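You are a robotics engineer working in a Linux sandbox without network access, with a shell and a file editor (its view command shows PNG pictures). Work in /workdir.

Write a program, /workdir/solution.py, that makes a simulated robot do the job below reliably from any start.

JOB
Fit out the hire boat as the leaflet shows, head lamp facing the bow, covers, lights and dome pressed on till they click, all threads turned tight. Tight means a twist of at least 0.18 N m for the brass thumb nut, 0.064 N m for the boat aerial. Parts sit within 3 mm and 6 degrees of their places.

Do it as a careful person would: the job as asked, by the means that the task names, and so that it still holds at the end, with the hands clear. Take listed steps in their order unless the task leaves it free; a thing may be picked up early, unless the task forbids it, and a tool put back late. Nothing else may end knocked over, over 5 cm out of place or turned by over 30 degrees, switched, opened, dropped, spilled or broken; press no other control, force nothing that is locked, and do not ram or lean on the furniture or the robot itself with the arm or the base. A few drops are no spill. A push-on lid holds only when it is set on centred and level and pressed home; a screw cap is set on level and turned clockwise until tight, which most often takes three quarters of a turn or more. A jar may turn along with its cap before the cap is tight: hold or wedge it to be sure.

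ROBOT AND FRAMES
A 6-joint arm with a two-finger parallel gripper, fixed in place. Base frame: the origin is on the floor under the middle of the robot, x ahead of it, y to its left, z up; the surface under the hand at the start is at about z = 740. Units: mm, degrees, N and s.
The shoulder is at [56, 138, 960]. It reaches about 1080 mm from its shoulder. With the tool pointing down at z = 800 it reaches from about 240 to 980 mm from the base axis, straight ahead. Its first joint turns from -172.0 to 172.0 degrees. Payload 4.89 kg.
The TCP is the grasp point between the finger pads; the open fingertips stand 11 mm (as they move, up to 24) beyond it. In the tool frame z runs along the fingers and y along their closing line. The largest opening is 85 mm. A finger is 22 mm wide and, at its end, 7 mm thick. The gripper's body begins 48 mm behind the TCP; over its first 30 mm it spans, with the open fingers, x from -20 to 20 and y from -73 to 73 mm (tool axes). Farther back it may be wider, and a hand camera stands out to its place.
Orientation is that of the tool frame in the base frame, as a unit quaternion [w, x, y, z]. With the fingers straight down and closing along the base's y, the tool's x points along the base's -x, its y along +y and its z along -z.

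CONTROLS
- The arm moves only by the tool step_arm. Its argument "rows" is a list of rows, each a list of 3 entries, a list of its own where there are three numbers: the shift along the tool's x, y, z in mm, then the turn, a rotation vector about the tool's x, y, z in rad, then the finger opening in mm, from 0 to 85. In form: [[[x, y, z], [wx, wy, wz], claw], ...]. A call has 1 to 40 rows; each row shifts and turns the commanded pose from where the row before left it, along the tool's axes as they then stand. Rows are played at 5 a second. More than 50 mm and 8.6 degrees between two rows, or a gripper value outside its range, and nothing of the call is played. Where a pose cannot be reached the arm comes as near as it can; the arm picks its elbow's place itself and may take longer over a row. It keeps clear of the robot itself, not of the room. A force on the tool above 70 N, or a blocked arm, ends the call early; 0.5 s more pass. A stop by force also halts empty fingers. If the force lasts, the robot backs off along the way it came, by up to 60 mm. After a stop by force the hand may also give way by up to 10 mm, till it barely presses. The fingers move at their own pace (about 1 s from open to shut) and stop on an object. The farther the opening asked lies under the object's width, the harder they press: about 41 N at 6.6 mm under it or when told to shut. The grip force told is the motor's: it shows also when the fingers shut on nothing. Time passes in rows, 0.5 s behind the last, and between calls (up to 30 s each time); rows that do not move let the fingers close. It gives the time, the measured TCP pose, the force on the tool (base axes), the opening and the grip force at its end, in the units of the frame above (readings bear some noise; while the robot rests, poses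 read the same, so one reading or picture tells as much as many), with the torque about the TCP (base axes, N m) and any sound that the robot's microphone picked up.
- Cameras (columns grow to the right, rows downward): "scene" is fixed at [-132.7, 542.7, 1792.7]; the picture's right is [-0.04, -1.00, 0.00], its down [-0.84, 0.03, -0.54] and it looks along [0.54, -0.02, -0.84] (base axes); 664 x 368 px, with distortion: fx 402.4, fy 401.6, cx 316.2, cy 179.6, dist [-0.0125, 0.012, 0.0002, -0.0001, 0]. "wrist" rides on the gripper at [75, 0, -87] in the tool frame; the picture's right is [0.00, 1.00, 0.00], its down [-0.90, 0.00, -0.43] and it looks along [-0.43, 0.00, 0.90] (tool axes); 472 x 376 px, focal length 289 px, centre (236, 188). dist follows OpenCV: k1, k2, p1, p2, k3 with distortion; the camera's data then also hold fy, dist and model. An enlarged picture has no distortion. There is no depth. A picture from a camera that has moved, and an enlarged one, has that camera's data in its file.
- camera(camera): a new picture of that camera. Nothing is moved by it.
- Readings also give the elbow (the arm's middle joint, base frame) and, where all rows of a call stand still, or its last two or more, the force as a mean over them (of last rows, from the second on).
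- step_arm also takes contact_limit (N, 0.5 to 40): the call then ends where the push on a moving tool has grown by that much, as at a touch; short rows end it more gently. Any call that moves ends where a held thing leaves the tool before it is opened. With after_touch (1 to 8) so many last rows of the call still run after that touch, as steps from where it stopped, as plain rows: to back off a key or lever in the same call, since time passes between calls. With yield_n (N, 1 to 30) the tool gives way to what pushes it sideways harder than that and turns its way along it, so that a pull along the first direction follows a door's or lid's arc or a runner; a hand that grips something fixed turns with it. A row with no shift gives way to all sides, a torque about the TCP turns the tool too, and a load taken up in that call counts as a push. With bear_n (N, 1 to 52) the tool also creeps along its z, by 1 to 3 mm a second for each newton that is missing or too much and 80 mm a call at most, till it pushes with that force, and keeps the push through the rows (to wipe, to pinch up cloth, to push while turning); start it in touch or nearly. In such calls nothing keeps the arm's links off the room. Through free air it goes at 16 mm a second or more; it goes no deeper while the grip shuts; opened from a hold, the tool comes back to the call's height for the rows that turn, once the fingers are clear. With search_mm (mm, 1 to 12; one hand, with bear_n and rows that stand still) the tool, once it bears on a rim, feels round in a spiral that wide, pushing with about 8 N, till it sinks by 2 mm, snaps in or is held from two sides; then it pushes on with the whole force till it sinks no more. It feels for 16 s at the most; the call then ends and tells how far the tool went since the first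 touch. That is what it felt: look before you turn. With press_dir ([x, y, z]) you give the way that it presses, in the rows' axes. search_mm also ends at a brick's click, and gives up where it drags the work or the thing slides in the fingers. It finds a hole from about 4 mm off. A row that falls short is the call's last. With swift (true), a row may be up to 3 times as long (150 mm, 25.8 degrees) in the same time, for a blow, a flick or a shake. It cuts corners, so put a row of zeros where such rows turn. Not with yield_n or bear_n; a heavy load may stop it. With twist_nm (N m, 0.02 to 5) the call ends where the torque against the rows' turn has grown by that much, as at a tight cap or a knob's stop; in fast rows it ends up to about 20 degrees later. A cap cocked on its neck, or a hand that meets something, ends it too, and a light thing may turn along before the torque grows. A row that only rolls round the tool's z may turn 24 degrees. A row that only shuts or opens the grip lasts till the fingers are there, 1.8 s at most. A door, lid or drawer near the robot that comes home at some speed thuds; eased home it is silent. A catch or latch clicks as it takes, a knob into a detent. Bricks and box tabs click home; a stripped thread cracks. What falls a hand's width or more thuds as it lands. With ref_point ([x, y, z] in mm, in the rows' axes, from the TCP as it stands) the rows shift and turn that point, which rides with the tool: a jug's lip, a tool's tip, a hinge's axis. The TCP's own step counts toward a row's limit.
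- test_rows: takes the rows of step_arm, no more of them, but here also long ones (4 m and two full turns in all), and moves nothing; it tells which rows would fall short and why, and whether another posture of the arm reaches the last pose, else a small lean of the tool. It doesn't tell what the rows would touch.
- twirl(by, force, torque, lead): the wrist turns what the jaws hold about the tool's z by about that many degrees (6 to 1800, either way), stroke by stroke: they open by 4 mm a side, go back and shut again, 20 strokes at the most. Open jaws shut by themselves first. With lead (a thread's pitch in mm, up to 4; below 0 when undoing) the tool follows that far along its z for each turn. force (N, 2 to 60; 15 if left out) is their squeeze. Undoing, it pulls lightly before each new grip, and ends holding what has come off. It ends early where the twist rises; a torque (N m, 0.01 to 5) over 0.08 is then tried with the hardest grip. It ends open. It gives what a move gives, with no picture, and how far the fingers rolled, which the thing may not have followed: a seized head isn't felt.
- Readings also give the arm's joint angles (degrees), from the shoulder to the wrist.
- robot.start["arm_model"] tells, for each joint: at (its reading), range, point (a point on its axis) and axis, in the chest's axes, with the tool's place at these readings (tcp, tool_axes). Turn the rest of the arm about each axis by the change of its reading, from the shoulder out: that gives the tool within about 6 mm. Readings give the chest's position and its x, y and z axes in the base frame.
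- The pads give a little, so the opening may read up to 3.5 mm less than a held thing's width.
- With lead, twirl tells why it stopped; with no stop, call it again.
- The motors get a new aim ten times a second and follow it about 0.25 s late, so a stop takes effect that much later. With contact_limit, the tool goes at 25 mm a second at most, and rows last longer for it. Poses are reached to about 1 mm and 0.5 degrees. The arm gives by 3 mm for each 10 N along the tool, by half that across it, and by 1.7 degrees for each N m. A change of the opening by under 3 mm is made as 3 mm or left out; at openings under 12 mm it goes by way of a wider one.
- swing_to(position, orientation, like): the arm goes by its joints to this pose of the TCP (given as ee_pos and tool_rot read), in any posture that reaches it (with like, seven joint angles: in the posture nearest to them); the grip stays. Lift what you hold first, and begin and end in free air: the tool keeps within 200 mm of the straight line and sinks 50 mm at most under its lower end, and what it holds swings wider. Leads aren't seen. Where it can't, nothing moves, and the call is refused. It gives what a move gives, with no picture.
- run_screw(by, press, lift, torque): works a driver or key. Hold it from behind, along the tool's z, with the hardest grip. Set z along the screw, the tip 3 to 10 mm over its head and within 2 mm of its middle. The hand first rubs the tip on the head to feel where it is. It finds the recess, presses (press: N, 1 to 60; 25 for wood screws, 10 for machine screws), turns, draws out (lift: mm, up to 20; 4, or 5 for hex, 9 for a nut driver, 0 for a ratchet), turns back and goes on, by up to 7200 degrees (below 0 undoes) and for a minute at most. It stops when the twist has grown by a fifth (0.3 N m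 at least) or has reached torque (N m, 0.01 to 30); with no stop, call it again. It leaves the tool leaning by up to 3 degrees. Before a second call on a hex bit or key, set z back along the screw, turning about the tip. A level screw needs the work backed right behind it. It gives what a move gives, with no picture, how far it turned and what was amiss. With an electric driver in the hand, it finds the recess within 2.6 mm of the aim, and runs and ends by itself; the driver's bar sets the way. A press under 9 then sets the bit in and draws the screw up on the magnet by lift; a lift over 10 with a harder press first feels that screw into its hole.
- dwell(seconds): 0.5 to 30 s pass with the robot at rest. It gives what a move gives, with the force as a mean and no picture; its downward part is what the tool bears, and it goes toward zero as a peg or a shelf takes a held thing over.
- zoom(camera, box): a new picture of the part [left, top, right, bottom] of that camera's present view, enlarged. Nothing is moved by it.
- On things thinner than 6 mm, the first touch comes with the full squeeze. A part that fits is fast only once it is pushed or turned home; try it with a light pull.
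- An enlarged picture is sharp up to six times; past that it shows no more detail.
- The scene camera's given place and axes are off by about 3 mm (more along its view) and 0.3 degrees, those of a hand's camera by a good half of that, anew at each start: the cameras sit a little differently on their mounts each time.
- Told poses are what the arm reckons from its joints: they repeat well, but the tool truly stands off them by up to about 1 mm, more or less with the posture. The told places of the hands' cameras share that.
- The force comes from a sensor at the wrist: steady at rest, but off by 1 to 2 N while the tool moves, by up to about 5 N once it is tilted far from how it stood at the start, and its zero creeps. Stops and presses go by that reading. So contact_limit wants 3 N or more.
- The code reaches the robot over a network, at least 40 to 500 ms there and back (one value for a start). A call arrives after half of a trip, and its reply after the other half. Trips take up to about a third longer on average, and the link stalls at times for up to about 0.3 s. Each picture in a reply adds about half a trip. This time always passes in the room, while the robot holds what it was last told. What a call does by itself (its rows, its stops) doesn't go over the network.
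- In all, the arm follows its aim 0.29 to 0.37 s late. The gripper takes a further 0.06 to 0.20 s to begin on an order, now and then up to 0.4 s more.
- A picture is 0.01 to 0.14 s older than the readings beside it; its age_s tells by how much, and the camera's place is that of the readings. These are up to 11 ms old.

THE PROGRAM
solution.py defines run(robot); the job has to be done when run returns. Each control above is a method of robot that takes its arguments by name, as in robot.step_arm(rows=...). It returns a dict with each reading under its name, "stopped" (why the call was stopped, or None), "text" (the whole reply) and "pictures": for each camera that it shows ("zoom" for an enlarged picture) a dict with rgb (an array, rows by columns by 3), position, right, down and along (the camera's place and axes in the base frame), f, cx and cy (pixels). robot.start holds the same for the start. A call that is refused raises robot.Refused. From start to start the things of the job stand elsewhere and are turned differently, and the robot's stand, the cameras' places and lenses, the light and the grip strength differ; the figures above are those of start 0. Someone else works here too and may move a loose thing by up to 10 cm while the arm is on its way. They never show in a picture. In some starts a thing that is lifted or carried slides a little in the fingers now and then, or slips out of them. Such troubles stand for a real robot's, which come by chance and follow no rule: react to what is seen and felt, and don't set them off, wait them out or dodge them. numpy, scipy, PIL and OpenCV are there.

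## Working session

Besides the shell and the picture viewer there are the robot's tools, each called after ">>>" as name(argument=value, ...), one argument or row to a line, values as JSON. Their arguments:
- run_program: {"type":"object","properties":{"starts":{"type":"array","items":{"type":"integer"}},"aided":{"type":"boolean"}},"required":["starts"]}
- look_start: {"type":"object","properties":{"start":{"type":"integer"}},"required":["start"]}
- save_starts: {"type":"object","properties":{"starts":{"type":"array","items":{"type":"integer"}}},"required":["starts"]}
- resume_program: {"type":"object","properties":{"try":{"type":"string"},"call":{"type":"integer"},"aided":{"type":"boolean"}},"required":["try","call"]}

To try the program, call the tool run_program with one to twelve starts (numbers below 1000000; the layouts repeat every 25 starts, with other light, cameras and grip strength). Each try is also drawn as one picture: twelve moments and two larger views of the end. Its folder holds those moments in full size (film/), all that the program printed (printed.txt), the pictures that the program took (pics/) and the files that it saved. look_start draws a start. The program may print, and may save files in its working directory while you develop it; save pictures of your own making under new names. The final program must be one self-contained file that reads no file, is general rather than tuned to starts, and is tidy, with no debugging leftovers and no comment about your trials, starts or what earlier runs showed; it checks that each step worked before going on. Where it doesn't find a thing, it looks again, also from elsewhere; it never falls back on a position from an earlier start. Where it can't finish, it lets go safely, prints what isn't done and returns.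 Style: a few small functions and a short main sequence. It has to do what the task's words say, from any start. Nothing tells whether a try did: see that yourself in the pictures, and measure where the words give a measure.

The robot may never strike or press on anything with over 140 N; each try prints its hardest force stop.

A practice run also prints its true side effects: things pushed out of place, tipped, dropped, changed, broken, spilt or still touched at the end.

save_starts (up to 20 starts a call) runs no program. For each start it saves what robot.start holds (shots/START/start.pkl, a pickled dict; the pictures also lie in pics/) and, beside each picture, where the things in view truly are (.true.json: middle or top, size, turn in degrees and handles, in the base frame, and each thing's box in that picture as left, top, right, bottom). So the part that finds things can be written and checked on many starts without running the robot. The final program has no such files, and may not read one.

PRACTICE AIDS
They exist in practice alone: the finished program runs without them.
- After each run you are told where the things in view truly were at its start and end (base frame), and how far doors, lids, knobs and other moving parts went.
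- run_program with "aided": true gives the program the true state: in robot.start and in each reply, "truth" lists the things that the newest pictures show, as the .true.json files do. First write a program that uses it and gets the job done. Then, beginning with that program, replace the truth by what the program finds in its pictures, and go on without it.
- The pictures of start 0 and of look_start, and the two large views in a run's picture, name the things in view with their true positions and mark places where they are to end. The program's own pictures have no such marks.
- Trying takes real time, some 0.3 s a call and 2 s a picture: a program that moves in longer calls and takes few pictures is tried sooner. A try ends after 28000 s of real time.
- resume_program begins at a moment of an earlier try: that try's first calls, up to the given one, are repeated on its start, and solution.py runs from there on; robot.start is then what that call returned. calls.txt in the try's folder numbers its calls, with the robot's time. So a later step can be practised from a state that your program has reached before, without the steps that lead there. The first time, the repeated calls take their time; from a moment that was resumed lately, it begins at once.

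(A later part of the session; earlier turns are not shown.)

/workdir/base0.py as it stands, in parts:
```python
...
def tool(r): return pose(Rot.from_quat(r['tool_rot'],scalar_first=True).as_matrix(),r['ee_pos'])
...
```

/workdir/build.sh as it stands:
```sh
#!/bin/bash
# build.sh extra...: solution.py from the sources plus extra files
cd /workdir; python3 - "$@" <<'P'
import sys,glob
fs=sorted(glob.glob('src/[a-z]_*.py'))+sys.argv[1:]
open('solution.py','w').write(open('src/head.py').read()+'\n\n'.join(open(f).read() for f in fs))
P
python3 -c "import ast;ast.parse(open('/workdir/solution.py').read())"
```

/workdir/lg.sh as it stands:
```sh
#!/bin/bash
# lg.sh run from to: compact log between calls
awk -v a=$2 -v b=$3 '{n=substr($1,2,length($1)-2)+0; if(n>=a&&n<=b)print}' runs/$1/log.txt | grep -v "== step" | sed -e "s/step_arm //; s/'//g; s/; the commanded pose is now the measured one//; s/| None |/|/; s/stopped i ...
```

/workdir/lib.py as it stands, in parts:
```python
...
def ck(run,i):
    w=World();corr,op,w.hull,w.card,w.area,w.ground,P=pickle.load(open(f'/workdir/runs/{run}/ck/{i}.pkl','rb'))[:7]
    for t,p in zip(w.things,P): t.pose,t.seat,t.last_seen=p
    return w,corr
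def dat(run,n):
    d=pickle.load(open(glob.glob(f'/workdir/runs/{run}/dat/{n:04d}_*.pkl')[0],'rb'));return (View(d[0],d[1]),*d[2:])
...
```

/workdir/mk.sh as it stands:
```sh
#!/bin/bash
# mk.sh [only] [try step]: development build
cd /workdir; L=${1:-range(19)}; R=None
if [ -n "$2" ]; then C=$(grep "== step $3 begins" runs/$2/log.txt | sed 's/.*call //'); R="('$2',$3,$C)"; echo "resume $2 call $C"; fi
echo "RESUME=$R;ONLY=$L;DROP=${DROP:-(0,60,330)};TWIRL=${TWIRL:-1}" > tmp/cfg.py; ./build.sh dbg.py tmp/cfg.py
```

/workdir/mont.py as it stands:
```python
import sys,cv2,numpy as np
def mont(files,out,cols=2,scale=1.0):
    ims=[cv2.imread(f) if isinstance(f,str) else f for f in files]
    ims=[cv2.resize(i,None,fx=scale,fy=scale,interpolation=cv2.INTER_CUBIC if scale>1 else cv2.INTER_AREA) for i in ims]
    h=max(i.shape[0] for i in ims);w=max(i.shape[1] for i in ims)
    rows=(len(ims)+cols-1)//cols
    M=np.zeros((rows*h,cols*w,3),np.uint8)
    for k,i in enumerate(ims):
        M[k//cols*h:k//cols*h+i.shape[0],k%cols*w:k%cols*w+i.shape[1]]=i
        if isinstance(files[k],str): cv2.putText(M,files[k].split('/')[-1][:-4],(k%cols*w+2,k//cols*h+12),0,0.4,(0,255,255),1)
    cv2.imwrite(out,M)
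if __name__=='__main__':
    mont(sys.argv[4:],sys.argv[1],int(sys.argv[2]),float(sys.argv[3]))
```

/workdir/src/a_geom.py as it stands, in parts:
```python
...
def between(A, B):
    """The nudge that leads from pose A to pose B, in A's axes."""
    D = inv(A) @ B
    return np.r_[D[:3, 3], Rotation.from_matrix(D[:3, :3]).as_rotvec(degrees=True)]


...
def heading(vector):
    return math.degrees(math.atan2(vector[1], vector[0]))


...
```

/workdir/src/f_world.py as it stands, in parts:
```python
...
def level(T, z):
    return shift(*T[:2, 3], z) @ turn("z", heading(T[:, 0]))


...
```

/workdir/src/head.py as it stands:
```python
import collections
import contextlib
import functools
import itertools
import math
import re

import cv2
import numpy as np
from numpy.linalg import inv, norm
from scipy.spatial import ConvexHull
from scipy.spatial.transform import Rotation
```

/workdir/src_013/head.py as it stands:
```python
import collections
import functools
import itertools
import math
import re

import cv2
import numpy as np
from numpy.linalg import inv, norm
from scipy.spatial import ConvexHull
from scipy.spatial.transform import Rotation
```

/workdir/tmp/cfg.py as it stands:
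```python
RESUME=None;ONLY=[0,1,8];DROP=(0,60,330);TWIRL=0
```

```bash
cd /workdir; cat > u1.py <<'E'
from lib import *
run,a,b=sys.argv[1],int(sys.argv[2]),int(sys.argv[3])
h0=None
for f in sorted(glob.glob(f'runs/{run}/dat/*.pkl')):
    n=int(f.split('/')[-1][:4])
    if not a<=n<=b or 'lie' in f: continue
    d=dat(run,n)
    if 'hull' in f:
        h0=d[1] if h0 is None else h0
        print(n,'hull',between(h0,d[1]),'part in hull',between(d[1],d[0].tool@ih))
    elif 'hand' in f: ih=d[3];print(n,'hand',between(d[2],d[3]))
E
python3 u1.py 015_start11 40 66; python3 u1.py 015_start11 176 200; sed -n 42,66p runs/015_start11/calls.txt | cut -c1-200
```

```text
42 hand [ 0.11 -0.1   0.51 -0.    0.   -0.  ]
45 hand [ 0.26  0.01  0.37 -0.   -0.    0.  ]
46 hull [ 0. -0.  0. -0. -0.  0.] part in hull [   8.07   -1.95   25.73    0.05   -0.53 -179.95]
49 hand [ 0.03 -0.   -0.01 -0.   -0.    0.  ]
50 hull [-0.05 -0.1   0.17 -0.01  0.    0.04] part in hull [   8.51   -0.21    5.61    0.61    0.1  -179.99]
53 hand [-0.08 -0.01 -0.04 -0.   -0.    0.  ]
54 hull [-0.05  0.2  -0.01 -0.   -0.   -0.01] part in hull [   7.46   -0.88    5.92   -0.5     0.05 -179.96]
57 hand [ 0.15 -0.01  0.08 -0.   -0.    0.  ]
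58 hull [ 0.06  0.11  0.2  -0.01  0.    0.05] part in hull [  7.92   0.28   6.    -0.09   0.5  179.99]
178 hand [ 0.36 -0.05  1.04  0.   -0.    0.01]
181 hand [ 0.1  -0.07  0.12  0.   -0.    0.  ]
182 hull [0. 0. 0. 0. 0. 0.] part in hull [-29.95   0.57 115.25   0.05   0.09  -0.2 ]
185 hand [-0.    0.   -0.08  0.    0.    0.  ]
186 hull [ 0.26  0.15  0.15  0.    0.01 -0.08] part in hull [-30.39  -0.7   95.21  -0.29  -0.26   0.35]
189 hand [ 0. -0. -0.  0. -0.  0.]
190 hull [-0.08  0.23  0.28  0.    0.01 -0.08] part in hull [-29.06  -0.44  95.95   0.05   0.13  -0.13]
193 hand [-0.02  0.   -0.1   0.    0.    0.  ]
194 hull [-0.16  0.37  0.3   0.    0.   -0.04] part in hull [-29.74   0.23  95.53   0.06   0.13  -0.17]
42 92.2 s zoom
43 101.1 s step_arm
44 102.2 s dwell
45 102.3 s zoom
46 102.5 s camera
47 103.7 s step_arm
48 104.8 s dwell
49 104.9 s zoom
50 105.1 s camera
51 106.1 s step_arm
52 107.2 s dwell
53 107.3 s zoom
54 107.5 s camera
55 108.7 s step_arm
56 109.8 s dwell
57 109.9 s zoom
58 110.1 s camera
59 111.1 s step_arm
60 112.7 s step_arm
61 131.2 s step_arm
62 132.9 s step_arm
63 134.3 s step_arm
64 135.6 s step_arm
65 136.9 s step_arm
66 138.2 s step_arm
```

```bash
cd /workdir; for s in 1 5 8 9; do echo $s; python3 u1.py 015_start$s 40 200 | grep "part in" | sed 's/hull.*part in hull//' ; done; ls runs/015_start11; head -c 1500 runs/015_start11/calls.txt | tail -5
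```

```text
1
46  [   7.08   -0.47   25.25    0.47   -0.2  -179.79]
50  [   8.21   -0.55    6.14    0.47   -0.19 -179.79]
54  [  8.32   0.53   5.4    0.26  -0.14 179.68]
76  [ -68.45   -0.25   23.94    0.55    0.52 -179.91]
80  [ -67.64   -0.89    6.19    0.16   -0.13 -179.93]
84  [ -68.23    0.46    5.54    0.15   -0.13 -179.91]
130  [-29.63   0.06 113.75  -0.26   0.2   -0.14]
134  [-30.59   0.33  96.18   0.11   0.07  -0.11]
138  [-29.62  -0.04  95.33  -0.09  -0.38  -0.16]
5
47  [ 7.63 -0.02 23.95 -0.09 -0.05 -0.24]
51  [ 7.7   0.33  6.06 -0.07  0.02  0.28]
73  [-67.92   0.38  26.66  -0.11   0.29  -0.04]
77  [-67.69   0.77   6.03   0.26  -0.02  -0.08]
81  [-67.92  -0.15   6.    -0.08  -0.38  -0.05]
127  [-29.33   0.33 114.93  -0.05  -0.22  -0.28]
131  [-30.4   -0.53  96.05   0.22   0.18  -0.18]
8
46  [   8.4    -1.07   25.46   -0.02   -0.07 -179.93]
50  [   8.79   -0.39    6.07   -0.01   -0.02 -179.92]
72  [ -68.69   -0.48   25.14    0.1    -0.07 -179.94]
76  [ -67.62   -0.63    6.42    0.11   -0.03 -179.94]
122  [-29.91  -0.92 111.69  -0.06   0.03  -0.08]
126  [-30.4    0.59  96.08  -0.06   0.02  -0.01]
130  [-29.41   0.15  95.77  -0.06   0.02   0.02]
9
46  [  8.3    0.6   25.23   0.06  -0.02 179.96]
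50  [  8.62   0.6    6.59  -0.63  -0.38 179.92]
103  [-67.68   1.78  26.42   0.28   0.11  -0.08]
107  [-66.95   0.02   5.88  -0.15  -0.21  -0.08]
153  [-28.76  -0.45 115.5   -0.01   0.37  -0.14]
157  [-29.61   0.18  96.08   0.33   0.02  -0.16]
calls.txt
ck
dat
film
film.png
log.txt
ov
pics
printed.txt
solution.py
81 166.1 s step_arm
82 167.2 s dwell
83 167.3 s zoom
84 169.2 s step_arm
85 170.3 
```

```bash
cd /workdir; DROP="(0.45,60,330)" TWIRL=0 ./mk.sh
```

```text
(no output)
```

>>> run_program(
  starts=[25,26,27,28,29,30,31,32],
  aided=true,
)

```text
start 25: the program ran to its end; ended at 4550 s after 2074 calls; force stops 0; side effects: hb hopper0 was dropped, not set down; hb handle was dropped, not set down; hb nut1 was dropped, not set down; hb pack1 was dropped, not set down; hb nut0 was dropped, not set down; picture: runs/016_start25/film.png
truly, at the start (base frame, mm): hire boat hull middle [562.0, 421.0, 827.0], turned -45.0 degrees; boat power pack middle [947.0, 165.0, 763.0], turned -36.0 degrees; boat power pack middle [760.0, 71.0, 763.0], turned 134.0 degrees; radio receiver middle [764.0, 451.0, 760.0], turned -1.0 degrees; speed controller middle [635.0, 578.0, 760.0], turned 18.0 degrees; drive motor middle [111.0, 576.0, 764.0], turned -166.0 degrees; drive motor middle [176.0, 705.0, 764.0], turned -124.0 degrees; bait hopper middle [224.0, 852.0, 767.0], turned -40.0 degrees; bait hopper middle [512.0, 781.0, 767.0], turned 165.0 degrees; boat cowl middle [338.0, 388.0, 761.0], turned 133.0 degrees; boat handle middle [559.0, 154.0, 761.0], turned 144.0 degrees; motor cover middle [393.0, 710.0, 760.0], turned 7.0 degrees; motor cover middle [254.0, 601.0, 760.0], turned -36.0 degrees; brass thumb nut middle [809.0,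 139.0, 748.0], turned 103.0 degrees; brass thumb nut middle [714.0, 156.0, 748.0], turned 20.0 degrees; red side light middle [949.0, 252.0, 751.0], turned -23.0 degrees
truly, at the end (base frame, mm): hire boat hull middle [563.0, 419.0, 827.0], turned -45.0 degrees; bait hopper middle [590.0, 489.0, 827.0], turned -45.0 degrees; boat cowl middle [545.0, 438.0, 846.0], turned -46.0 degrees; boat handle middle [541.0, 442.0, 879.0], turned -45.0 degrees; motor cover middle [486.0, 593.0, 845.0], turned -98.0 degrees; motor cover middle [390.0, 498.0, 845.0], turned 48.0 degrees; brass thumb nut middle [601.0, 380.0, 914.0], turned -52.0 degrees; brass thumb nut middle [482.0, 501.0, 914.0], turned 123.0 degrees; red side light middle [677.0, 405.0, 839.0], turned 23.0 degrees; green side light middle [712.0, 195.0, 754.0], turned -60.0 degrees; head lamp middle [688.0, 292.0, 840.0], turned -46.0 degrees; boat aerial middle [417.0, 567.0, 906.0], turned -156.0 degrees; positioning dome middle [453.0, 531.0, 869.0], turned 50.0 degrees
power pack: it slipped out of the fingers
power pack: it slipped out of the fingers
speed controller: it slipped out of the fingers
radio receiver: it slipped out of the fingers
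motor cover: it slipped out of the fingers
motor cover: it slipped out of the fingers
cowl: it slipped out of the fingers
handle: it slipped out of the fingers
thumb nut: it slipped out of the fingers
thumb nut: it slipped out of the fingers
aerial: it slipped out of the fingers
hopper: it slipped out of the fingers
head lamp: something isn't where it was seen
red light: something isn't where it was seen
red light: it slipped out of the fingers
dome: the fingers met something

start 26: the program ran to its end; ended at 2017 s after 1031 calls; force stops 0; side effects: hb cowl on the floor; picture: runs/016_start26/film.png
truly, at the start (base frame, mm): hire boat hull middle [591.0, 383.0, 827.0], turned -43.0 degrees; boat power pack middle [773.0, 84.0, 763.0], turned 77.0 degrees; boat power pack middle [869.0, -65.0, 763.0], turned 166.0 degrees; radio receiver middle [1059.0, 233.0, 760.0], turned 101.0 degrees; speed controller middle [841.0, 168.0, 760.0], turned 150.0 degrees; drive motor middle [546.0, 638.0, 764.0], turned 161.0 degrees; drive motor middle [164.0, 690.0, 764.0], turned 28.0 degrees; bait hopper middle [374.0, 595.0, 767.0], turned -135.0 degrees; bait hopper middle [416.0, 812.0, 767.0], turned 148.0 degrees; boat cowl middle [373.0, 367.0, 761.0], turned -43.0 degrees; boat handle middle [551.0, 156.0, 761.0], turned -17.0 degrees; motor cover middle [111.0, 612.0, 760.0], turned -10.0 degrees; motor cover middle [216.0, 595.0, 760.0], turned 125.0 degrees; brass thumb nut middle [925.0, 240.0, 748.0], turned 123.0 degrees; brass thumb nut middle [877.0, 127.0, 748.0], turned 134.0 degrees; red side light middle [768.0, 463.0, 751.0], turned -57.0 degrees
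truly, at the end (base frame, mm): hire boat hull middle [592.0, 380.0, 827.0], turned -44.0 degrees; boat power pack middle [598.0, 375.0, 826.0], turned 136.0 degrees; boat power pack middle [544.0, 427.0, 826.0], turned 136.0 degrees; radio receiver middle [487.0, 482.0, 829.0], turned -44.0 degrees; speed controller middle [652.0, 322.0, 829.0], turned -43.0 degrees; bait hopper middle [523.0, 350.0, 827.0], turned 136.0 degrees; bait hopper middle [618.0, 451.0, 827.0], turned 136.0 degrees; boat cowl middle [236.0, 376.0, 17.0], turned -168.0 degrees; boat handle middle [550.0, 151.0, 761.0], turned -14.0 degrees; motor cover middle [416.0, 454.0, 845.0], turned -44.0 degrees; motor cover middle [510.0, 552.0, 845.0], turned 24.0 degrees; brass thumb nut middle [925.0, 240.0, 748.0], turned 123.0 degrees; brass thumb nut middle [877.0, 127.0, 748.0], turned 134.0 degrees; red side light middle [707.0, 370.0, 840.0], turned -80.0 degrees; green side light middle [608.0, 266.0, 840.0], turned 169.0 degrees; head lamp middle [721.0, 257.0, 840.0], turned -44.0 degrees
power pack: the fingers did not close on it
speed controller: it slipped out of the fingers
drive motor: it slipped out of the fingers
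drive motor: something isn't where it was seen
motor cover: it slipped out of the fingers
cowl: it slipped out of the fingers
aerial: it slipped out of the fingers
head lamp: something isn't where it was seen
green light: the fingers did not close on it
red light: it slipped out of the fingers

start 27: the program ran to its end; ended at 5216 s after 2325 calls; force stops 0; side effects: hb hopper0 was dropped, not set down; hb cowl was dropped, not set down; hb pack0 was dropped, not set down; picture: runs/016_start27/film.png
truly, at the start (base frame, mm): hire boat hull middle [544.0, 479.0, 827.0], turned -46.0 degrees; boat power pack middle [795.0, 326.0, 763.0], turned 179.0 degrees; boat power pack middle [928.0, 82.0, 763.0], turned -79.0 degrees; radio receiver middle [679.0, 166.0, 760.0], turned 40.0 degrees; speed controller middle [848.0, 197.0, 760.0], turned 146.0 degrees; drive motor middle [662.0, 577.0, 764.0], turned -25.0 degrees; drive motor middle [136.0, 689.0, 764.0], turned 143.0 degrees; bait hopper middle [473.0, 806.0, 767.0], turned 52.0 degrees; bait hopper middle [344.0, 719.0, 767.0], turned 55.0 degrees; boat cowl middle [338.0, 409.0, 761.0], turned -59.0 degrees; boat handle middle [560.0, 181.0, 761.0], turned -55.0 degrees; motor cover middle [107.0, 757.0, 760.0], turned -28.0 degrees; motor cover middle [219.0, 805.0, 760.0], turned -71.0 degrees; brass thumb nut middle [870.0, 253.0, 748.0], turned -127.0 degrees; brass thumb nut middle [667.0, 43.0, 748.0], turned -52.0 degrees; red side light middle [758.0, 61.0, 751.0], turned -12.0 degrees
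truly, at the end (base frame, mm): hire boat hull middle [544.0, 478.0, 827.0], turned -45.0 degrees; boat power pack middle [496.0, 527.0, 826.0], turned -46.0 degrees; boat power pack middle [549.0, 473.0, 826.0], turned 135.0 degrees; radio receiver middle [440.0, 583.0, 829.0], turned -45.0 degrees; speed controller middle [602.0, 419.0, 829.0], turned 135.0 degrees; bait hopper middle [535.0, 842.0, 767.0], turned -165.0 degrees; bait hopper middle [572.0, 548.0, 827.0], turned -45.0 degrees; boat cowl middle [323.0, 412.0, 757.0], turned -54.0 degrees; boat handle middle [560.0, 181.0, 761.0], turned -55.0 degrees; motor cover middle [467.0, 653.0, 845.0], turned -134.0 degrees; motor cover middle [370.0, 557.0, 845.0], turned 113.0 degrees; brass thumb nut middle [872.0, 253.0, 748.0], turned -124.0 degrees; brass thumb nut middle [667.0, 43.0, 748.0], turned -52.0 degrees; red side light middle [658.0, 464.0, 839.0], turned -69.0 degrees; green side light middle [555.0, 363.0, 840.0], turned -60.0 degrees; head lamp middle [748.0, -4.0, 755.0], turned 120.0 degrees
power pack: it slipped out of the fingers
power pack: it slipped out of the fingers
power pack: it slipped out of the fingers
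speed controller: something isn't where it was seen
radio receiver: it slipped out of the fingers
motor cover: it slipped out of the fingers
cowl: it slipped out of the fingers
hopper: it slipped out of the fingers
head lamp: it slipped out of the fingers

start 28: the program ran to its end; ended at 2930 s after 1667 calls; force stops 0; side effects: none; picture: runs/016_start28/film.png
truly, at the start (base frame, mm): hire boat hull middle [632.0, 431.0, 827.0], turned -46.0 degrees; boat power pack middle [845.0, 205.0, 763.0], turned 61.0 degrees; boat power pack middle [1119.0, 145.0, 763.0], turned -92.0 degrees; radio receiver middle [936.0, 240.0, 760.0], turned 152.0 degrees; speed controller middle [720.0, 99.0, 760.0], turned 52.0 degrees; drive motor middle [438.0, 416.0, 764.0], turned -106.0 degrees; drive motor middle [291.0, 706.0, 764.0], turned -99.0 degrees; bait hopper middle [413.0, 653.0, 767.0], turned -23.0 degrees; bait hopper middle [575.0, 844.0, 767.0], turned -3.0 degrees; boat cowl middle [399.0, 357.0, 761.0], turned -46.0 degrees; boat handle middle [611.0, 199.0, 761.0], turned 161.0 degrees; motor cover middle [500.0, 702.0, 760.0], turned 82.0 degrees; motor cover middle [310.0, 602.0, 760.0], turned 12.0 degrees; brass thumb nut middle [830.0, 36.0, 748.0], turned -108.0 degrees; brass thumb nut middle [889.0, 276.0, 748.0], turned -62.0 degrees; red side light middle [519.0, 336.0, 751.0], turned -12.0 degrees
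truly, at the end (base frame, mm): hire boat hull middle [627.0, 433.0, 827.0], turned -45.0 degrees; radio receiver middle [1150.0, 163.0, 753.0], turned 107.0 degrees; bait hopper middle [654.0, 504.0, 827.0], turned 135.0 degrees; bait hopper middle [558.0, 406.0, 827.0], turned 135.0 degrees; boat cowl middle [609.0, 452.0, 846.0], turned -45.0 degrees; boat handle middle [606.0, 454.0, 879.0], turned -45.0 degrees; motor cover middle [453.0, 511.0, 845.0], turned 150.0 degrees; motor cover middle [549.0, 607.0, 845.0], turned 12.0 degrees; brass thumb nut middle [666.0, 394.0, 914.0], turned -3.0 degrees; brass thumb nut middle [546.0, 514.0, 914.0], turned -47.0 degrees; red side light middle [741.0, 420.0, 840.0], turned -84.0 degrees; green side light middle [639.0, 318.0, 839.0], turned 4.0 degrees; head lamp middle [688.0, 154.0, 755.0], turned 120.0 degrees; boat aerial middle [480.0, 580.0, 906.0], turned -10.0 degrees; positioning dome middle [517.0, 543.0, 869.0], turned -106.0 degrees
power pack: something isn't where it was seen
radio receiver: it slipped out of the fingers
radio receiver: there is no way to take it
radio receiver: there is no way to take it
radio receiver: there is no way to take it
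radio receiver: there is no way to take it
radio receiver: there is no way to take it
radio receiver: there is no way to take it
drive motor: it slipped out of the fingers
drive motor: it slipped out of the fingers
motor cover: it slipped out of the fingers
motor cover: something isn't where it was seen
handle: it slipped out of the fingers
hopper: it slipped out of the fingers
head lamp: it slipped out of the fingers
green light: it slipped out of the fingers
red light: it slipped out of the fingers

start 29: the program ran to its end; ended at 1906 s after 1041 calls; force stops 0; side effects: hb cowl on the floor; picture: runs/016_start29/film.png
truly, at the start (base frame, mm): hire boat hull middle [627.0, 268.0, 827.0], turned -47.0 degrees; boat power pack middle [975.0, -108.0, 763.0], turned 139.0 degrees; boat power pack middle [880.0, 106.0, 763.0], turned 52.0 degrees; radio receiver middle [809.0, -128.0, 760.0], turned -88.0 degrees; speed controller middle [533.0, 118.0, 760.0], turned -52.0 degrees; drive motor middle [378.0, 453.0, 764.0], turned 7.0 degrees; drive motor middle [142.0, 540.0, 764.0], turned 2.0 degrees; bait hopper middle [474.0, 554.0, 767.0], turned 26.0 degrees; bait hopper middle [351.0, 661.0, 767.0], turned 141.0 degrees; boat cowl middle [399.0, 248.0, 761.0], turned 141.0 degrees; boat handle middle [645.0, 14.0, 761.0], turned -43.0 degrees; motor cover middle [190.0, 467.0, 760.0], turned 0.0 degrees; motor cover middle [309.0, 484.0, 760.0], turned 176.0 degrees; brass thumb nut middle [822.0, -17.0, 748.0], turned 97.0 degrees; brass thumb nut middle [939.0, 15.0, 748.0], turned 42.0 degrees; red side light middle [809.0, 46.0, 751.0], turned 44.0 degrees
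truly, at the end (base frame, mm): hire boat hull middle [627.0, 267.0, 827.0], turned -47.0 degrees; boat power pack middle [581.0, 317.0, 826.0], turned 133.0 degrees; boat power pack middle [633.0, 261.0, 826.0], turned 133.0 degrees; radio receiver middle [528.0, 375.0, 829.0], turned -47.0 degrees; speed controller middle [683.0, 207.0, 829.0], turned -47.0 degrees; bait hopper middle [658.0, 336.0, 827.0], turned -47.0 degrees; bait hopper middle [556.0, 243.0, 827.0], turned -47.0 degrees; boat handle middle [645.0, 14.0, 761.0], turned -43.0 degrees; motor cover middle [456.0, 351.0, 845.0], turned -33.0 degrees; motor cover middle [555.0, 444.0, 845.0], turned -168.0 degrees; brass thumb nut middle [822.0, -17.0, 748.0], turned 97.0 degrees; brass thumb nut middle [939.0, 15.0, 748.0], turned 42.0 degrees; red side light middle [741.0, 251.0, 839.0], turned 125.0 degrees; green side light middle [636.0, 152.0, 839.0], turned -60.0 degrees; head lamp middle [748.0, 137.0, 840.0], turned -47.0 degrees; boat aerial middle [485.0, 419.0, 906.0], turned 97.0 degrees
radio receiver: it slipped out of the fingers
drive motor: it slipped out of the fingers
cowl: it slipped out of the fingers
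hopper: it slipped out of the fingers
hopper: something isn't where it was seen
head lamp: something isn't where it was seen
head lamp: it slipped out of the fingers
green light: it slipped out of the fingers
green light: something isn't where it was seen

start 30: the program ran to its end; ended at 5211 s after 2256 calls; force stops 0; side effects: hb esc on the floor; picture: runs/016_start30/film.png
truly, at the start (base frame, mm): hire boat hull middle [669.0, 324.0, 827.0], turned -45.0 degrees; boat power pack middle [1057.0, -17.0, 763.0], turned -162.0 degrees; boat power pack middle [868.0, -21.0, 763.0], turned -176.0 degrees; radio receiver middle [836.0, 129.0, 760.0], turned -139.0 degrees; speed controller middle [830.0, -128.0, 760.0], turned -162.0 degrees; drive motor middle [439.0, 728.0, 764.0], turned 180.0 degrees; drive motor middle [506.0, 541.0, 764.0], turned 153.0 degrees; bait hopper middle [223.0, 534.0, 767.0], turned 26.0 degrees; bait hopper middle [600.0, 674.0, 767.0], turned 33.0 degrees; boat cowl middle [477.0, 299.0, 761.0], turned -46.0 degrees; boat handle middle [638.0, 85.0, 761.0], turned -31.0 degrees; motor cover middle [419.0, 493.0, 760.0], turned -128.0 degrees; motor cover middle [338.0, 578.0, 760.0], turned -52.0 degrees; brass thumb nut middle [929.0, 291.0, 748.0], turned 107.0 degrees; brass thumb nut middle [907.0, 53.0, 748.0], turned -23.0 degrees; red side light middle [924.0, -183.0, 751.0], turned -76.0 degrees
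truly, at the end (base frame, mm): hire boat hull middle [652.0, 332.0, 827.0], turned -43.0 degrees; drive motor middle [476.0, 405.0, 833.0], turned -130.0 degrees; bait hopper middle [583.0, 303.0, 827.0], turned 137.0 degrees; bait hopper middle [677.0, 403.0, 827.0], turned 137.0 degrees; boat cowl middle [635.0, 348.0, 846.0], turned -44.0 degrees; boat handle middle [631.0, 351.0, 879.0], turned 136.0 degrees; motor cover middle [569.0, 503.0, 845.0], turned -178.0 degrees; brass thumb nut middle [568.0, 411.0, 914.0], turned 175.0 degrees; brass thumb nut middle [692.0, 294.0, 914.0], turned 68.0 degrees; red side light middle [767.0, 322.0, 840.0], turned 121.0 degrees; green side light middle [668.0, 218.0, 840.0], turned -116.0 degrees; head lamp middle [720.0, 5.0, 755.0], turned 120.0 degrees; boat aerial middle [501.0, 475.0, 906.0], turned -54.0 degrees; positioning dome middle [541.0, 438.0, 870.0], turned 144.0 degrees
power pack: something isn't where it was seen
power pack: something isn't where it was seen
speed controller: it slipped out of the fingers
motor cover: it slipped out of the fingers
motor cover: the fingers did not close on it
motor cover: stopped on the way
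thumb nut: it slipped out of the fingers
hopper: it slipped out of the fingers
hopper: something isn't where it was seen
hopper: it slipped out of the fingers
head lamp: it slipped out of the fingers
dome: the hull isn't where it was seen
dome: it can't be set down as it is held
dome: it can't be set down as it is held
dome: it can't be set down as it is held
dome: it can't be set down as it is held
dome: it can't be set down as it is held
dome: it can't be set down as it is held
Stopped: it can't be set down as it is held. Not done: dome.

start 31: the program ran to its end; ended at 4877 s after 2112 calls; force stops 0; side effects: hb aerial was dropped, not set down; hb pack0 was dropped, not set down; hb hopper1 was dropped, not set down; hb motor1 was dropped, not set down; hb handle was dropped, not set down; hb esc was dropped, not set down; picture: runs/016_start31/film.png
truly, at the start (base frame, mm): hire boat hull middle [371.0, -443.0, 827.0], turned -137.0 degrees; boat power pack middle [275.0, -762.0, 763.0], turned -48.0 degrees; boat power pack middle [57.0, -909.0, 763.0], turned -21.0 degrees; radio receiver middle [121.0, -623.0, 760.0], turned 76.0 degrees; speed controller middle [363.0, -727.0, 760.0], turned 26.0 degrees; drive motor middle [540.0, -554.0, 764.0], turned -117.0 degrees; drive motor middle [705.0, -30.0, 764.0], turned 45.0 degrees; bait hopper middle [696.0, -157.0, 767.0], turned -126.0 degrees; bait hopper middle [847.0, -353.0, 767.0], turned 95.0 degrees; boat cowl middle [334.0, -235.0, 761.0], turned -131.0 degrees; boat handle middle [138.0, -415.0, 761.0], turned -122.0 degrees; motor cover middle [679.0, -475.0, 760.0], turned -97.0 degrees; motor cover middle [557.0, -49.0, 760.0], turned -118.0 degrees;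 brass thumb nut middle [66.0, -669.0, 748.0], turned -60.0 degrees; brass thumb nut middle [38.0, -616.0, 748.0], turned 110.0 degrees; red side light middle [169.0, -768.0, 751.0], turned -54.0 degrees
truly, at the end (base frame, mm): 
power pack: it slipped out of the fingers
power pack: it slipped out of the fingers
power pack: something isn't where it was seen
speed controller: it slipped out of the fingers
radio receiver: it slipped out of the fingers
drive motor: it slipped out of the fingers
motor cover: it slipped out of the fingers
motor cover: it slipped out of the fingers
motor cover: something isn't where it was seen
motor cover: something isn't where it was seen
cowl: the hull isn't where it was seen
handle: it slipped out of the fingers
aerial: it slipped out of the fingers
hopper: it slipped out of the fingers
green light: it slipped out of the fingers

start 32: the program ran to its end; ended at 940 s after 382 calls; force stops 0; side effects: none; picture: runs/016_start32/film.png
truly, at the start (base frame, mm): hire boat hull middle [540.0, 488.0, 827.0], turned 134.0 degrees; boat power pack middle [888.0, 137.0, 763.0], turned -141.0 degrees; boat power pack middle [652.0, 74.0, 763.0], turned -156.0 degrees; radio receiver middle [701.0, 223.0, 760.0], turned -176.0 degrees; speed controller middle [837.0, 349.0, 760.0], turned -37.0 degrees; drive motor middle [535.0, 865.0, 764.0], turned 116.0 degrees; drive motor middle [221.0, 875.0, 764.0], turned -161.0 degrees; bait hopper middle [320.0, 686.0, 767.0], turned 53.0 degrees; bait hopper middle [278.0, 778.0, 767.0], turned 50.0 degrees; boat cowl middle [291.0, 426.0, 761.0], turned -53.0 degrees; boat handle middle [548.0, 234.0, 761.0], turned -40.0 degrees; motor cover middle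 [146.0, 796.0, 760.0], turned -175.0 degrees; motor cover middle [128.0, 606.0, 760.0], turned -111.0 degrees; brass thumb nut middle [782.0, 300.0, 748.0], turned 42.0 degrees; brass thumb nut middle [439.0, 264.0, 748.0], turned -141.0 degrees; red side light middle [779.0, -43.0, 751.0], turned -42.0 degrees
truly, at the end (base frame, mm): hire boat hull middle [540.0, 488.0, 827.0], turned 134.0 degrees; boat power pack middle [888.0, 137.0, 763.0], turned -141.0 degrees; boat power pack middle [641.0, 70.0, 763.0], turned -167.0 degrees; radio receiver middle [701.0, 223.0, 760.0], turned -176.0 degrees; speed controller middle [837.0, 349.0, 760.0], turned -37.0 degrees; drive motor middle [535.0, 865.0, 764.0], turned 116.0 degrees; drive motor middle [221.0, 875.0, 764.0], turned -161.0 degrees; bait hopper middle [320.0, 686.0, 767.0], turned 53.0 degrees; bait hopper middle [278.0, 778.0, 767.0], turned 50.0 degrees; boat cowl middle [291.0, 426.0, 761.0], turned -53.0 degrees; boat handle middle [548.0, 234.0, 761.0], turned -40.0 degrees; motor cover middle [146.0, 796.0, 760.0], turned -175.0 degrees; motor cover middle [128.0, 606.0, 760.0], turned -111.0 degrees; brass thumb nut middle [782.0, 300.0, 748.0], turned 42.0 degrees; brass thumb nut middle [439.0, 264.0, 748.0], turned -141.0 degrees; red side light middle [779.0, -43.0, 751.0], turned -42.0 degrees
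power pack: something isn't where it was seen
power pack: it slipped out of the fingers
power pack: the hull isn't where it was seen
power pack: the hull isn't where it was seen
power pack: the hull isn't where it was seen
power pack: the hull isn't where it was seen
power pack: the hull isn't where it was seen
power pack: the hull isn't where it was seen
Stopped: the hull isn't where it was seen. Not done: power pack, power pack, speed controller, radio receiver, drive motor, drive motor, motor cover, motor cover, cowl, handle, thumb nut, thumb nut, aerial, hopper, hopper, head lamp, green light, red light, dome.
```

```bash
cd /workdir; cat > sm.sh <<'E'
#!/bin/bash
# sm.sh run [from to]: only the unusual lines of a log
./lg.sh $1 ${2:-0} ${3:-99999} | grep -v -e "gauge\* .*sup 0.[789]" -e "{cl: [35]}.*CONTACT" -e "bear_n: \(1\|16\|24\|32\)}" -e " up at .* mount " | sed -e 's/ clock.*//; s/ F \[[^]]*\]//; s/it slipped out of the fingers/SLIP/' | cut -c1-130
E
chmod +x sm.sh; for s in 32 25; do echo "--- $s"; ./sm.sh 016_start$s; done
```

```text
--- 32
[31] survey missing []
[34] !! confirm something isnt where it was seen w [85.2, 56.4, 56.4]
[49] examine power pack NOT THERE [653.4 76. 763. ] n4 like 0.24 true d2 tilt0
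[63] examine red light x off 3 n4 like 0.33 true d1 tilt90 
[75] examine power pack up off 16 n4 like 0.25 true d2 tilt0 vouched
[75] searched 41 calls; missing []
[86] FORCED DROP after 80
[102] examine power pack NOT THERE [638.3 69.5 763. ] n4 like 0.20 true d1 tilt0
[115] examine power pack NOT THERE [648.1 72.9 774.9] n4 like 0.21 true d15 tilt0
[128] examine power pack up off 23 n4 like 0.25 true d1 tilt0 
[128] searched 41 calls; missing []
[143] !! relocate the hull isnt where it was seen w [36.0, 36.0, 36.0]
[163] examine power pack NOT THERE [639.2 69.6 763. ] n4 like 0.22 true d1 tilt0
[178] examine power pack NOT THERE [640.7 71. 763. ] n4 like 0.20 true d2 tilt0
[191] examine power pack up off 15 n4 like 0.35 true d1 tilt0 vouched
[191] searched 28 calls; missing []
[206] !! relocate the hull isnt where it was seen w [36.0, 36.0, 36.0]
[226] examine power pack up off 2 n4 like 0.32 true d2 tilt0 vouched
[240] gauge [ 0.2 0. 5.9 -0. 0. 0. ] sup 0.93 w 36.0
[241] !! relocate the hull isnt where it was seen w [36.0, 36.0, 36.0]
[244] gauge [ 0.2 0. 5.4 -0. 0. 0. ] sup 0.96 w 36.0
[261] examine power pack NOT THERE [640. 70.8 763. ] n4 like 0.22 true d1 tilt0
[276] examine power pack up off 2 n4 like 0.38 true d1 tilt0 vouched
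[276] searched 15 calls; missing []
[291] !! relocate the hull isnt where it was seen w [36.0, 36.0, 36.0]
[311] examine power pack up off 1 n4 like 0.30 true d1 tilt0 vouched
[326] !! relocate the hull isnt where it was seen w [36.0, 36.0, 36.0]
[346] examine power pack up off 2 n4 like 0.33 true d1 tilt0 vouched
[361] !! relocate the hull isnt where it was seen w [36.0, 36.0, 36.0]
[381] examine power pack NOT THERE [640.7 70.8 763. ] n4 like 0.21 true d1 tilt0
[382] end
--- 25
[31] survey missing []
[42] FORCED DROP after 326
[43] {} w 66.3 | heard: thud
[58] examine thumb nut up off 1 n4 like 0.75 true d1 tilt0 
[72] examine power pack up off 1 n4 like 0.58 true d1 tilt0 
[72] searched 29 calls; missing []
[86] gauge [ 0.4 -0.1 1.1 0. -4.3 -0. ] sup 0.96 w 35.9
[110] {} w 0.0 | row 6: the held thing left the tool | heard: thud
[122] examine power pack up off 1 n3 like 0.54 true d1 tilt0 
[122] searched 12 calls; missing []
[152] confirm [ 0.5 -0.5 0. 0. 0. 4.3] like 0.82
[159] FORCED DROP after 120
[160] {} w 65.9 | heard: thud
[175] examine speed controller top off 1 n4 like 0.62 
[175] searched 15 calls; missing []
[175] speed controller top at [656. 588. 780.] right tilt 150 w 36 cost 13.0 skew 0
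[190] gauge [ 1.7 -0. 3.6 0. 0. -0. ] sup 0.90 w 35.9
[207] examine speed controller x off 0 n4 like 0.70 true d1 tilt90 vouched
[207] speed controller x at [746. 90. 753.] right tilt 60 w 36 cost 9.0 skew 0
[238] examine speed controller up off 1 n4 like 0.60 true d1 tilt0 vouched
[253] hull [ 0.3 -0.7 -0.1 0. 0. -0. ] sup 0.83
[279] FORCED DROP after 158
[280] {} w 56.9 | heard: thud
[295] examine radio receiver y off 1 n4 like 0.67 true d1 tilt90 
[295] searched 15 calls; missing []
[295] radio receiver y at [825. 350. 753.] haul tilt 90 w 36 cost 5.0 skew 0
[326] examine radio receiver y off 1 n4 like 0.63 true d1 tilt90 vouched
[326] radio receiver y at [698. 170. 753.] right tilt 60 w 36 cost 11.0 skew 0
[340] gauge [ 3. -0.1 1.2 0. -0. -0. ] sup 0.82 w 35.9
[358] examine radio receiver up off 1 n4 like 0.57 true d1 tilt0 vouched
[373] hull [-0.1 0.9 0. -0. -0. -0.1] sup 0.85
[399] hull [ 0.8 0. -0.2 -0. -0. -0. ] sup 0.80
[433] hull [-0.6 -0.2 0.3 0. 0. -0.1] sup 0.76
[459] FORCED DROP after 170
[460] {} w 76.4 | heard: thud
[475] examine motor cover x off 0 n4 like 0.58 true d1 tilt90 
[475] searched 15 calls; missing []
[503] motor cover x at [255. 594. 763.] right tilt 60 w 46 cost 3.0 skew 0
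[514] FORCED DROP after 137
[515] {} w 76.0 | heard: thud
[515] !! park SLIP w [45.6, 45.6, 76.0]
[530] examine motor cover top off 0 n4 like 0.63 true d0 tilt180 
[530] searched 15 calls; missing []
[530] motor cover top at [293. 547. 780.] right tilt 150 w 46 cost 2 skew 0
[561] examine motor cover x off 1 n4 like 0.53 true d1 tilt90 vouched
[561] motor cover x at [195. 558. 763.] right tilt 60 w 46 cost 10.0 skew 0
[592] examine motor cover up off 1 n4 like 0.50 true d1 tilt0 vouched
[607] hull [-0.6 0.1 0.3 0. 0. -0.1] sup 0.84
[633] {} w 3.1 | row 8: the held thing left the tool | heard: thud
[648] examine cowl up off 0 n4 like 0.67 true d1 tilt0 
[648] searched 15 calls; missing []
[648] cowl up at [365. 415. 740.] drag
[655] {bear_n: 6} w 0.0 | 
[657] dragged
[672] examine cowl up off 1 n4 like 0.70 true d1 tilt0 
[672] searched 15 calls; missing []
[687] hull [-0.1 -0.6 0.1 -0. 0. 0. ] sup 0.84
[713] FORCED DROP after 147
[714] {} w 55.0 | heard: thud
[729] examine handle y off 1 n4 like 0.50 true d1 tilt90 
[729] searched 15 calls; missing []
[729] handle y at [556. 143. 751.] right tilt 60 w 21.4 cost 21.0 skew 0
[743] gauge [ 0.1 0.1 -2.7 -0. -4.5 -0. ] sup 0.85 w 21.8
[760] examine handle up off 4 n4 like 0.70 true d1 tilt0 
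[774] gauge [ 0.5 0.1 -1.1 -0. -0. 0. ] sup 0.88 w 24.2
[778] gauge [-0.7 -0.1 0.9 -0. -0. -0. ] sup 0.88 w 24.2
[801] FORCED DROP after 218
[802] {} w 60.1 | heard: thud
[818] examine thumb nut up off 1 n4 like 0.64 true d1 tilt0 
[818] searched 16 calls; missing []
[855] FORCED DROP after 200
[856] {} w 59.7 | heard: thud
[871] examine thumb nut top off 1 n4 like 0.80 true d1 tilt180 
[871] searched 15 calls; missing []
[871] thumb nut top at [703. -27. 757.] right tilt 150 w 29.3 cost 15 skew 0
[902] examine thumb nut x off 6 n4 like 0.50 true d1 tilt90 
[902] thumb nut x at [713. 9. 754.] right tilt 60 w 29.3 cost 6.0 skew 0
[933] examine thumb nut up off 1 n4 like 0.70 true d1 tilt0 vouched
[948] hull [ 0.6 0.8 -0.4 0. -0.1 -0.1] sup 0.88
[970] gauge* [-2.3 -0. 16.1 -0. 1.4 -0. ] sup 0.61 w 7.4
[971] {} w 0.0 | row 15: the held thing left the tool | heard: thud
[986] examine aerial up off 1 n4 like 0.66 
[986] searched 15 calls; missing []
[1001] hull [-0.8 0.5 0.2 -0. 0. -0.1] sup 0.88
[1026] gauge [-0. 0.1 0.3 -0.4 1.2 -0. ] sup 0.89 w 2.7
[1027] hull [ 1. -0.2 0.4 0. 0. -0.3] sup 0.86
[1034] {bear_n: 10, search_mm: 3.5} dz=-2.4 w 2.7 | row 5: SANK | went: [-0.7, -0.3, -25.3]
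[1036] {cl: 5} dz=-2.4 w 2.7 | 
[1052] FORCED DROP after 214
[1053] {} w 32.8 | heard: thud
[1066] examine hopper top off 1 n3 like 0.56 
[1066] searched 13 calls; missing []
[1066] hopper top at [297. 942. 795.] drag
[1073] {bear_n: 6} w 0.0 | 
[1075] dragged
[1087] examine hopper top off 0 n3 like 0.62 
[1087] searched 12 calls; missing []
[1087] hopper top at [284. 926. 795.] drag
[1094] {bear_n: 6} w 0.0 | 
[1096] dragged
[1108] examine hopper top off 1 n3 like 0.66 true d1 tilt180 
[1108] searched 12 calls; missing []
[1108] hopper top at [272. 912. 795.] drag
[1115] {bear_n: 6} w 0.0 | 
[1117] dragged
[1129] examine hopper top off 1 n3 like 0.52 
[1129] searched 12 calls; missing []
[1129] hopper top at [284. 928. 795.] drag
[1136] {bear_n: 6} w 0.0 | 
[1138] dragged
[1150] examine hopper top off 0 n3 like 0.63 
[1150] searched 12 calls; missing []
[1150] hopper top at [272. 913. 795.] drag
[1157] {bear_n: 6} w 0.0 | 
[1159] dragged
[1171] examine hopper top off 1 n3 like 0.59 true d1 tilt180 
[1171] searched 12 calls; missing []
[1171] hopper top at [283. 928. 795.] drag
[1178] {bear_n: 6} w 0.0 | 
[1180] dragged
[1192] examine hopper top off 1 n3 like 0.53 true d1 tilt180 
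[1192] searched 12 calls; missing []
[1192] hopper top at [271. 913. 795.] drag
[1199] {bear_n: 6} w 0.0 | 
[1201] dragged
[1213] examine hopper top off 1 n3 like 0.55 true d1 tilt180 
[1213] searched 12 calls; missing []
[1213] hopper top at [283. 928. 795.] drag
[1220] {bear_n: 6} w 0.0 | 
[1222] dragged
[1234] examine hopper top off 1 n3 like 0.58 true d1 tilt180 
[1234] searched 12 calls; missing []
[1234] hopper top at [271. 913. 795.] drag
[1241] {bear_n: 6} w 0.0 | 
[1243] dragged
[1255] examine hopper top off 1 n3 like 0.55 true d1 tilt180 
[1255] searched 12 calls; missing []
[1255] hopper top at [282. 929. 795.] drag
[1262] {bear_n: 6} w 0.0 | 
[1264] dragged
[1276] examine hopper top off 1 n3 like 0.56 true d1 tilt180 
[1276] searched 12 calls; missing []
[1276] hopper top at [270. 913. 795.] drag
[1283] {bear_n: 6} w 0.0 | 
[1285] dragged
[1297] examine hopper top off 0 n3 like 0.55 
[1297] searched 12 calls; missing []
[1297] hopper top at [282. 929. 795.] drag
[1304] {bear_n: 6} w 0.0 | 
[1306] dragged
[1318] examine hopper top off 1 n3 like 0.58 true d1 tilt180 
[1318] searched 12 calls; missing []
[1318] hopper top at [269. 913. 795.] drag
[1325] {bear_n: 6} w 0.0 | 
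[1327] dragged
[1339] examine hopper top off 0 n3 like 0.54 
[1339] searched 12 calls; missing []
[1339] hopper top at [281. 927. 795.] drag
[1346] {bear_n: 6} w 0.0 | 
[1348] dragged
[1360] examine hopper top off 1 n3 like 0.58 true d1 tilt180 
[1360] searched 12 calls; missing []
[1360] hopper top at [269. 912. 795.] drag
[1367] {bear_n: 6} w 0.0 | 
[1369] dragged
[1381] examine hopper top off 0 n3 like 0.53 true d1 tilt180 
[1381] searched 12 calls; missing []
[1381] hopper top at [280. 927. 795.] drag
[1388] {bear_n: 6} w 0.0 | 
[1390] dragged
[1402] examine hopper top off 0 n3 like 0.61 
[1402] searched 12 calls; missing []
[1402] hopper top at [268. 911. 795.] drag
[1409] {bear_n: 6} w 0.0 | 
[1411] dragged
[1423] examine hopper top off 1 n3 like 0.51 
[1423] searched 12 calls; missing []
[1423] hopper top at [279. 926. 795.] drag
[1430] {bear_n: 6} w 0.0 | 
[1432] dragged
[1444] examine hopper top off 0 n3 like 0.58 true d1 tilt180 
[1444] searched 12 calls; missing []
[1444] hopper top at [267. 911. 795.] drag
[1451] {bear_n: 6} w 0.0 | 
[1453] dragged
[1453] GAVE UP too many tries
[1457] !! confirm something isnt where it was seen w [0.0, 62.0, 62.0]
[1472] examine head lamp up off 1 n4 like 0.73 vouched
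[1472] searched 15 calls; missing []
[1483] lamp kept 0.83
[1488] hull [-0.6 -0.1 -0.4 -0. 0. -0.1] sup 0.69
[1509] green light x at [884. 297. 752.] right tilt 60 w 23 cost 9.0 skew 0
[1513] confirm [-0. 1.6 3.1 4.5 0. 0. ] like 0.53
[1523] gauge [ 1.1 0. -2.4 0. 7.8 0. ] sup 0.81 w 22.6
[1524] {cl: 7} w 22.6 | row 6: CONTACT | 
[1539] examine green light NOT THERE [711.7 189.3 754.5] n4 like 0.06 
[1554] examine green light NOT THERE [713.3 187.2 754.5] n4 like 0.07 
[1578] examine green light NOT THERE [730.5 183.9 751.4] n4 like 0.04 
[1590] examine green light NOT THERE [660.1 204.6 839.5] n4 like 0.01 
[1626] searched 87 calls; missing [green light]
[1626] !! plan it cant be found w [31.6, 31.6, 31.6]
[1626] GAVE UP not found
[1626] red light x at [962. 247. 752.] right tilt 60 w 23 cost 13.0 skew 0
[1630] !! confirm something isnt where it was seen w [31.6, 43.7, 43.7]
[1642] examine red light x off 0 n3 like 0.51 vouched
[1642] searched 12 calls; missing []
[1642] red light x at [936. 259. 752.] haul tilt 105 w 23 cost 9.0 skew 0
[1653] FORCED DROP after 109
[1654] {} w 52.6 | heard: thud
[1654] !! park SLIP w [22.6, 22.6, 52.6]
[1663] examine red light x off 1 n2 like 0.74 
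[1663] searched 9 calls; missing []
[1663] red light x at [1030. 274. 752.] drag
[1670] {bear_n: 6} w 0.0 | 
[1672] dragged
[1684] examine red light x off 1 n3 like 0.61 
[1684] searched 12 calls; missing []
[1684] red light x at [1027. 263. 752.] drag
[1692] {bear_n: 6} w 0.0 | 
[1694] dragged
[1703] examine red light x off 0 n2 like 0.70 
[1703] searched 9 calls; missing []
[1703] red light x at [1031. 264. 752.] drag
[1710] {bear_n: 6} w 0.0 | 
[1712] dragged
[1724] examine red light x off 0 n3 like 0.56 
[1724] searched 12 calls; missing []
[1724] red light x at [1027. 255. 752.] haul tilt 135 w 23 cost 43.0 skew -60
[1738] gauge [ 0.7 0. -1.4 -0. -0. 0. ] sup 0.89 w 33.1
[1755] examine red light NOT THERE [737.5 108.1 751.4] n4 like -1.00 
[1770] examine red light NOT THERE [677.1 398.3 836.4] n4 like 0.06 
[1782] examine red light NOT THERE [622.5 187.2 751.4] n4 like -1.00 
[1795] examine red light NOT THERE [600.5 148.3 751.4] n4 like -1.00 
[1808] examine red light NOT THERE [641.7 180.2 754.5] n4 like -1.00 
[1824] examine red light NOT THERE [633. 126.9 751.4] n4 like -1.00 
[1837] examine red light NOT THERE [654.8 157.4 754.5] n4 like -1.00 
[1852] examine red light NOT THERE [181.2 654.2 751.4] n4 like -1.00 
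[1865] examine red light NOT THERE [159.9 714.3 754.5] n4 like -1.00 
[1880] examine red light NOT THERE [295.1 539.6 751.4] n4 like -1.00 
[1892] examine red light NOT THERE [301.3 575.3 751.4] n4 like -1.00 
[1893] {} w 30.8 | row 6: the held thing left the tool | heard: thud, thud
[1902] examine red light NOT THERE [311.5 557.7 751.4] n3 like -1.00 
[1926] examine red light x off 3 n4 like 0.49 
[1926] searched 171 calls; missing []
[1926] red light x at [232. 754. 752.] right tilt 60 w 23 cost 9.0 skew 0
[1958] examine red light up off 1 n4 like 0.58 vouched
[1981] {bear_n: 10, search_mm: 3.5} dz=5.7 w 22.2 | went: [0.9, -2.8, -2.3]
[1991] dome up at [1025. 221. 740.] haul tilt 30 w 36 cost 6 skew 0
[2022] examine dome up off 1 n4 like 0.73 vouched
[2029] !! pick the fingers met something w [55.8, 55.8, 55.8]
[2044] examine dome up off 1 n4 like 0.68 vouched
[2044] searched 15 calls; missing []
[2059] hull [ 0.7 0.6 0.2 0. -0.1 -0.4] sup 0.91
[2074] end
```

```bash
cd /workdir; ls runs/016_start32/ov | head -30; ls runs/016_start32/pics | head -40; python3 - <<'E'
from lib import *
for s in range(25,33):
    w,c=ck(f'016_start{s}',0);print(s,between(np.eye(4),c),between(level(w.hull,825),w.hull),w.hull[:3,3],heading(w.hull[:,0]))
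E
```

```text
0079_see.png
0086_hand.png
0132_see.png
0139_hand.png
0142_hand.png
0146_hand.png
0195_see.png
0202_hand.png
0205_hand.png
0209_hand.png
0230_see.png
0237_hand.png
0240_hand.png
0244_hand.png
0280_see.png
0287_hand.png
0290_hand.png
0294_hand.png
0315_see.png
0322_hand.png
0325_hand.png
0329_hand.png
0350_see.png
0357_hand.png
0360_hand.png
0364_hand.png
000_scene.json
000_scene.png
000_wrist.json
000_wrist.png
001_wrist.json
001_wrist.png
003_wrist.json
003_wrist.png
004_scene.json
004_scene.png
008_wrist.json
008_wrist.png
012_wrist.json
012_wrist.png
016_wrist.json
016_wrist.png
019_wrist.json
019_wrist.png
023_wrist.json
023_wrist.png
027_wrist.json
027_wrist.png
031_wrist.json
031_wrist.png
035_wrist.json
035_wrist.png
038_wrist.json
038_wrist.png
043_wrist.json
043_wrist.png
046_wrist.json
046_wrist.png
051_zoom.json
051_zoom.png
055_zoom.json
055_zoom.png
059_zoom.json
059_zoom.png
063_zoom.json
063_zoom.png
25 [ 0.74 -0.37 -1.69  0.04 -0.13 -0.08] [-0.    0.   -0.34  0.06  0.08 -0.  ] [561.5  421.14 824.66] -44.68622216901889
26 [-0.38  1.4   1.67 -0.03 -0.09 -0.02] [-0.    0.    0.27  0.02 -0.18  0.  ] [592.21 381.53 825.27] -43.62552781407327
27 [-0.09 -0.91 -0.99  0.12  0.11  0.06] [ 0.    0.   -0.13  0.05  0.02 -0.  ] [543.74 478.61 824.87] -45.76678898086712
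28 [-0.65  0.79 -0.32  0.08  0.05  0.05] [-0.   -0.   -0.16  0.01 -0.02  0.  ] [631.43 430.68 824.84] -45.7284372760346
29 [ 0.95  1.17  1.6   0.15  0.03 -0.01] [ 0.   -0.    0.2  -0.14  0.08  0.  ] [626.4 267.6 825.2] -47.39735341324736
30 [ 0.97 -0.17  0.72 -0.1  -0.1  -0.07] [ 0.    0.    0.2   0.07 -0.12  0.  ] [669.28 324.75 825.2 ] -45.03822012510675
31 [ 1.49  0.08  0.91  0.02  0.07 -0.01] [ 0.    0.    0.18 -0.11 -0.07 -0.  ] [ 369.44 -443.35  825.18] -137.1236531088125
32 [ 0.62 -1.22 -3.   -0.16 -0.09 -0.07] [ 0.    0.   -0.54 -0.06 -0.23 -0.  ] [538.83 489.52 824.46] 133.48168251513766
```

```bash
cd /workdir; python3 - <<'E'
from lib import *
d='runs/016_start32/'
ims=[cv2.imread(d+f) for f in ('pics/008_wrist.png','pics/035_wrist.png','ov/0079_see.png','pics/051_zoom.png','pics/055_zoom.png','ov/0139_hand.png')]
cv2.imwrite('tmp/a.png',np.vstack([np.hstack([cv2.resize(i,(472,376)) for i in ims[k:k+3]]) for k in (0,3)]))
E
```

```text
(no output)
```

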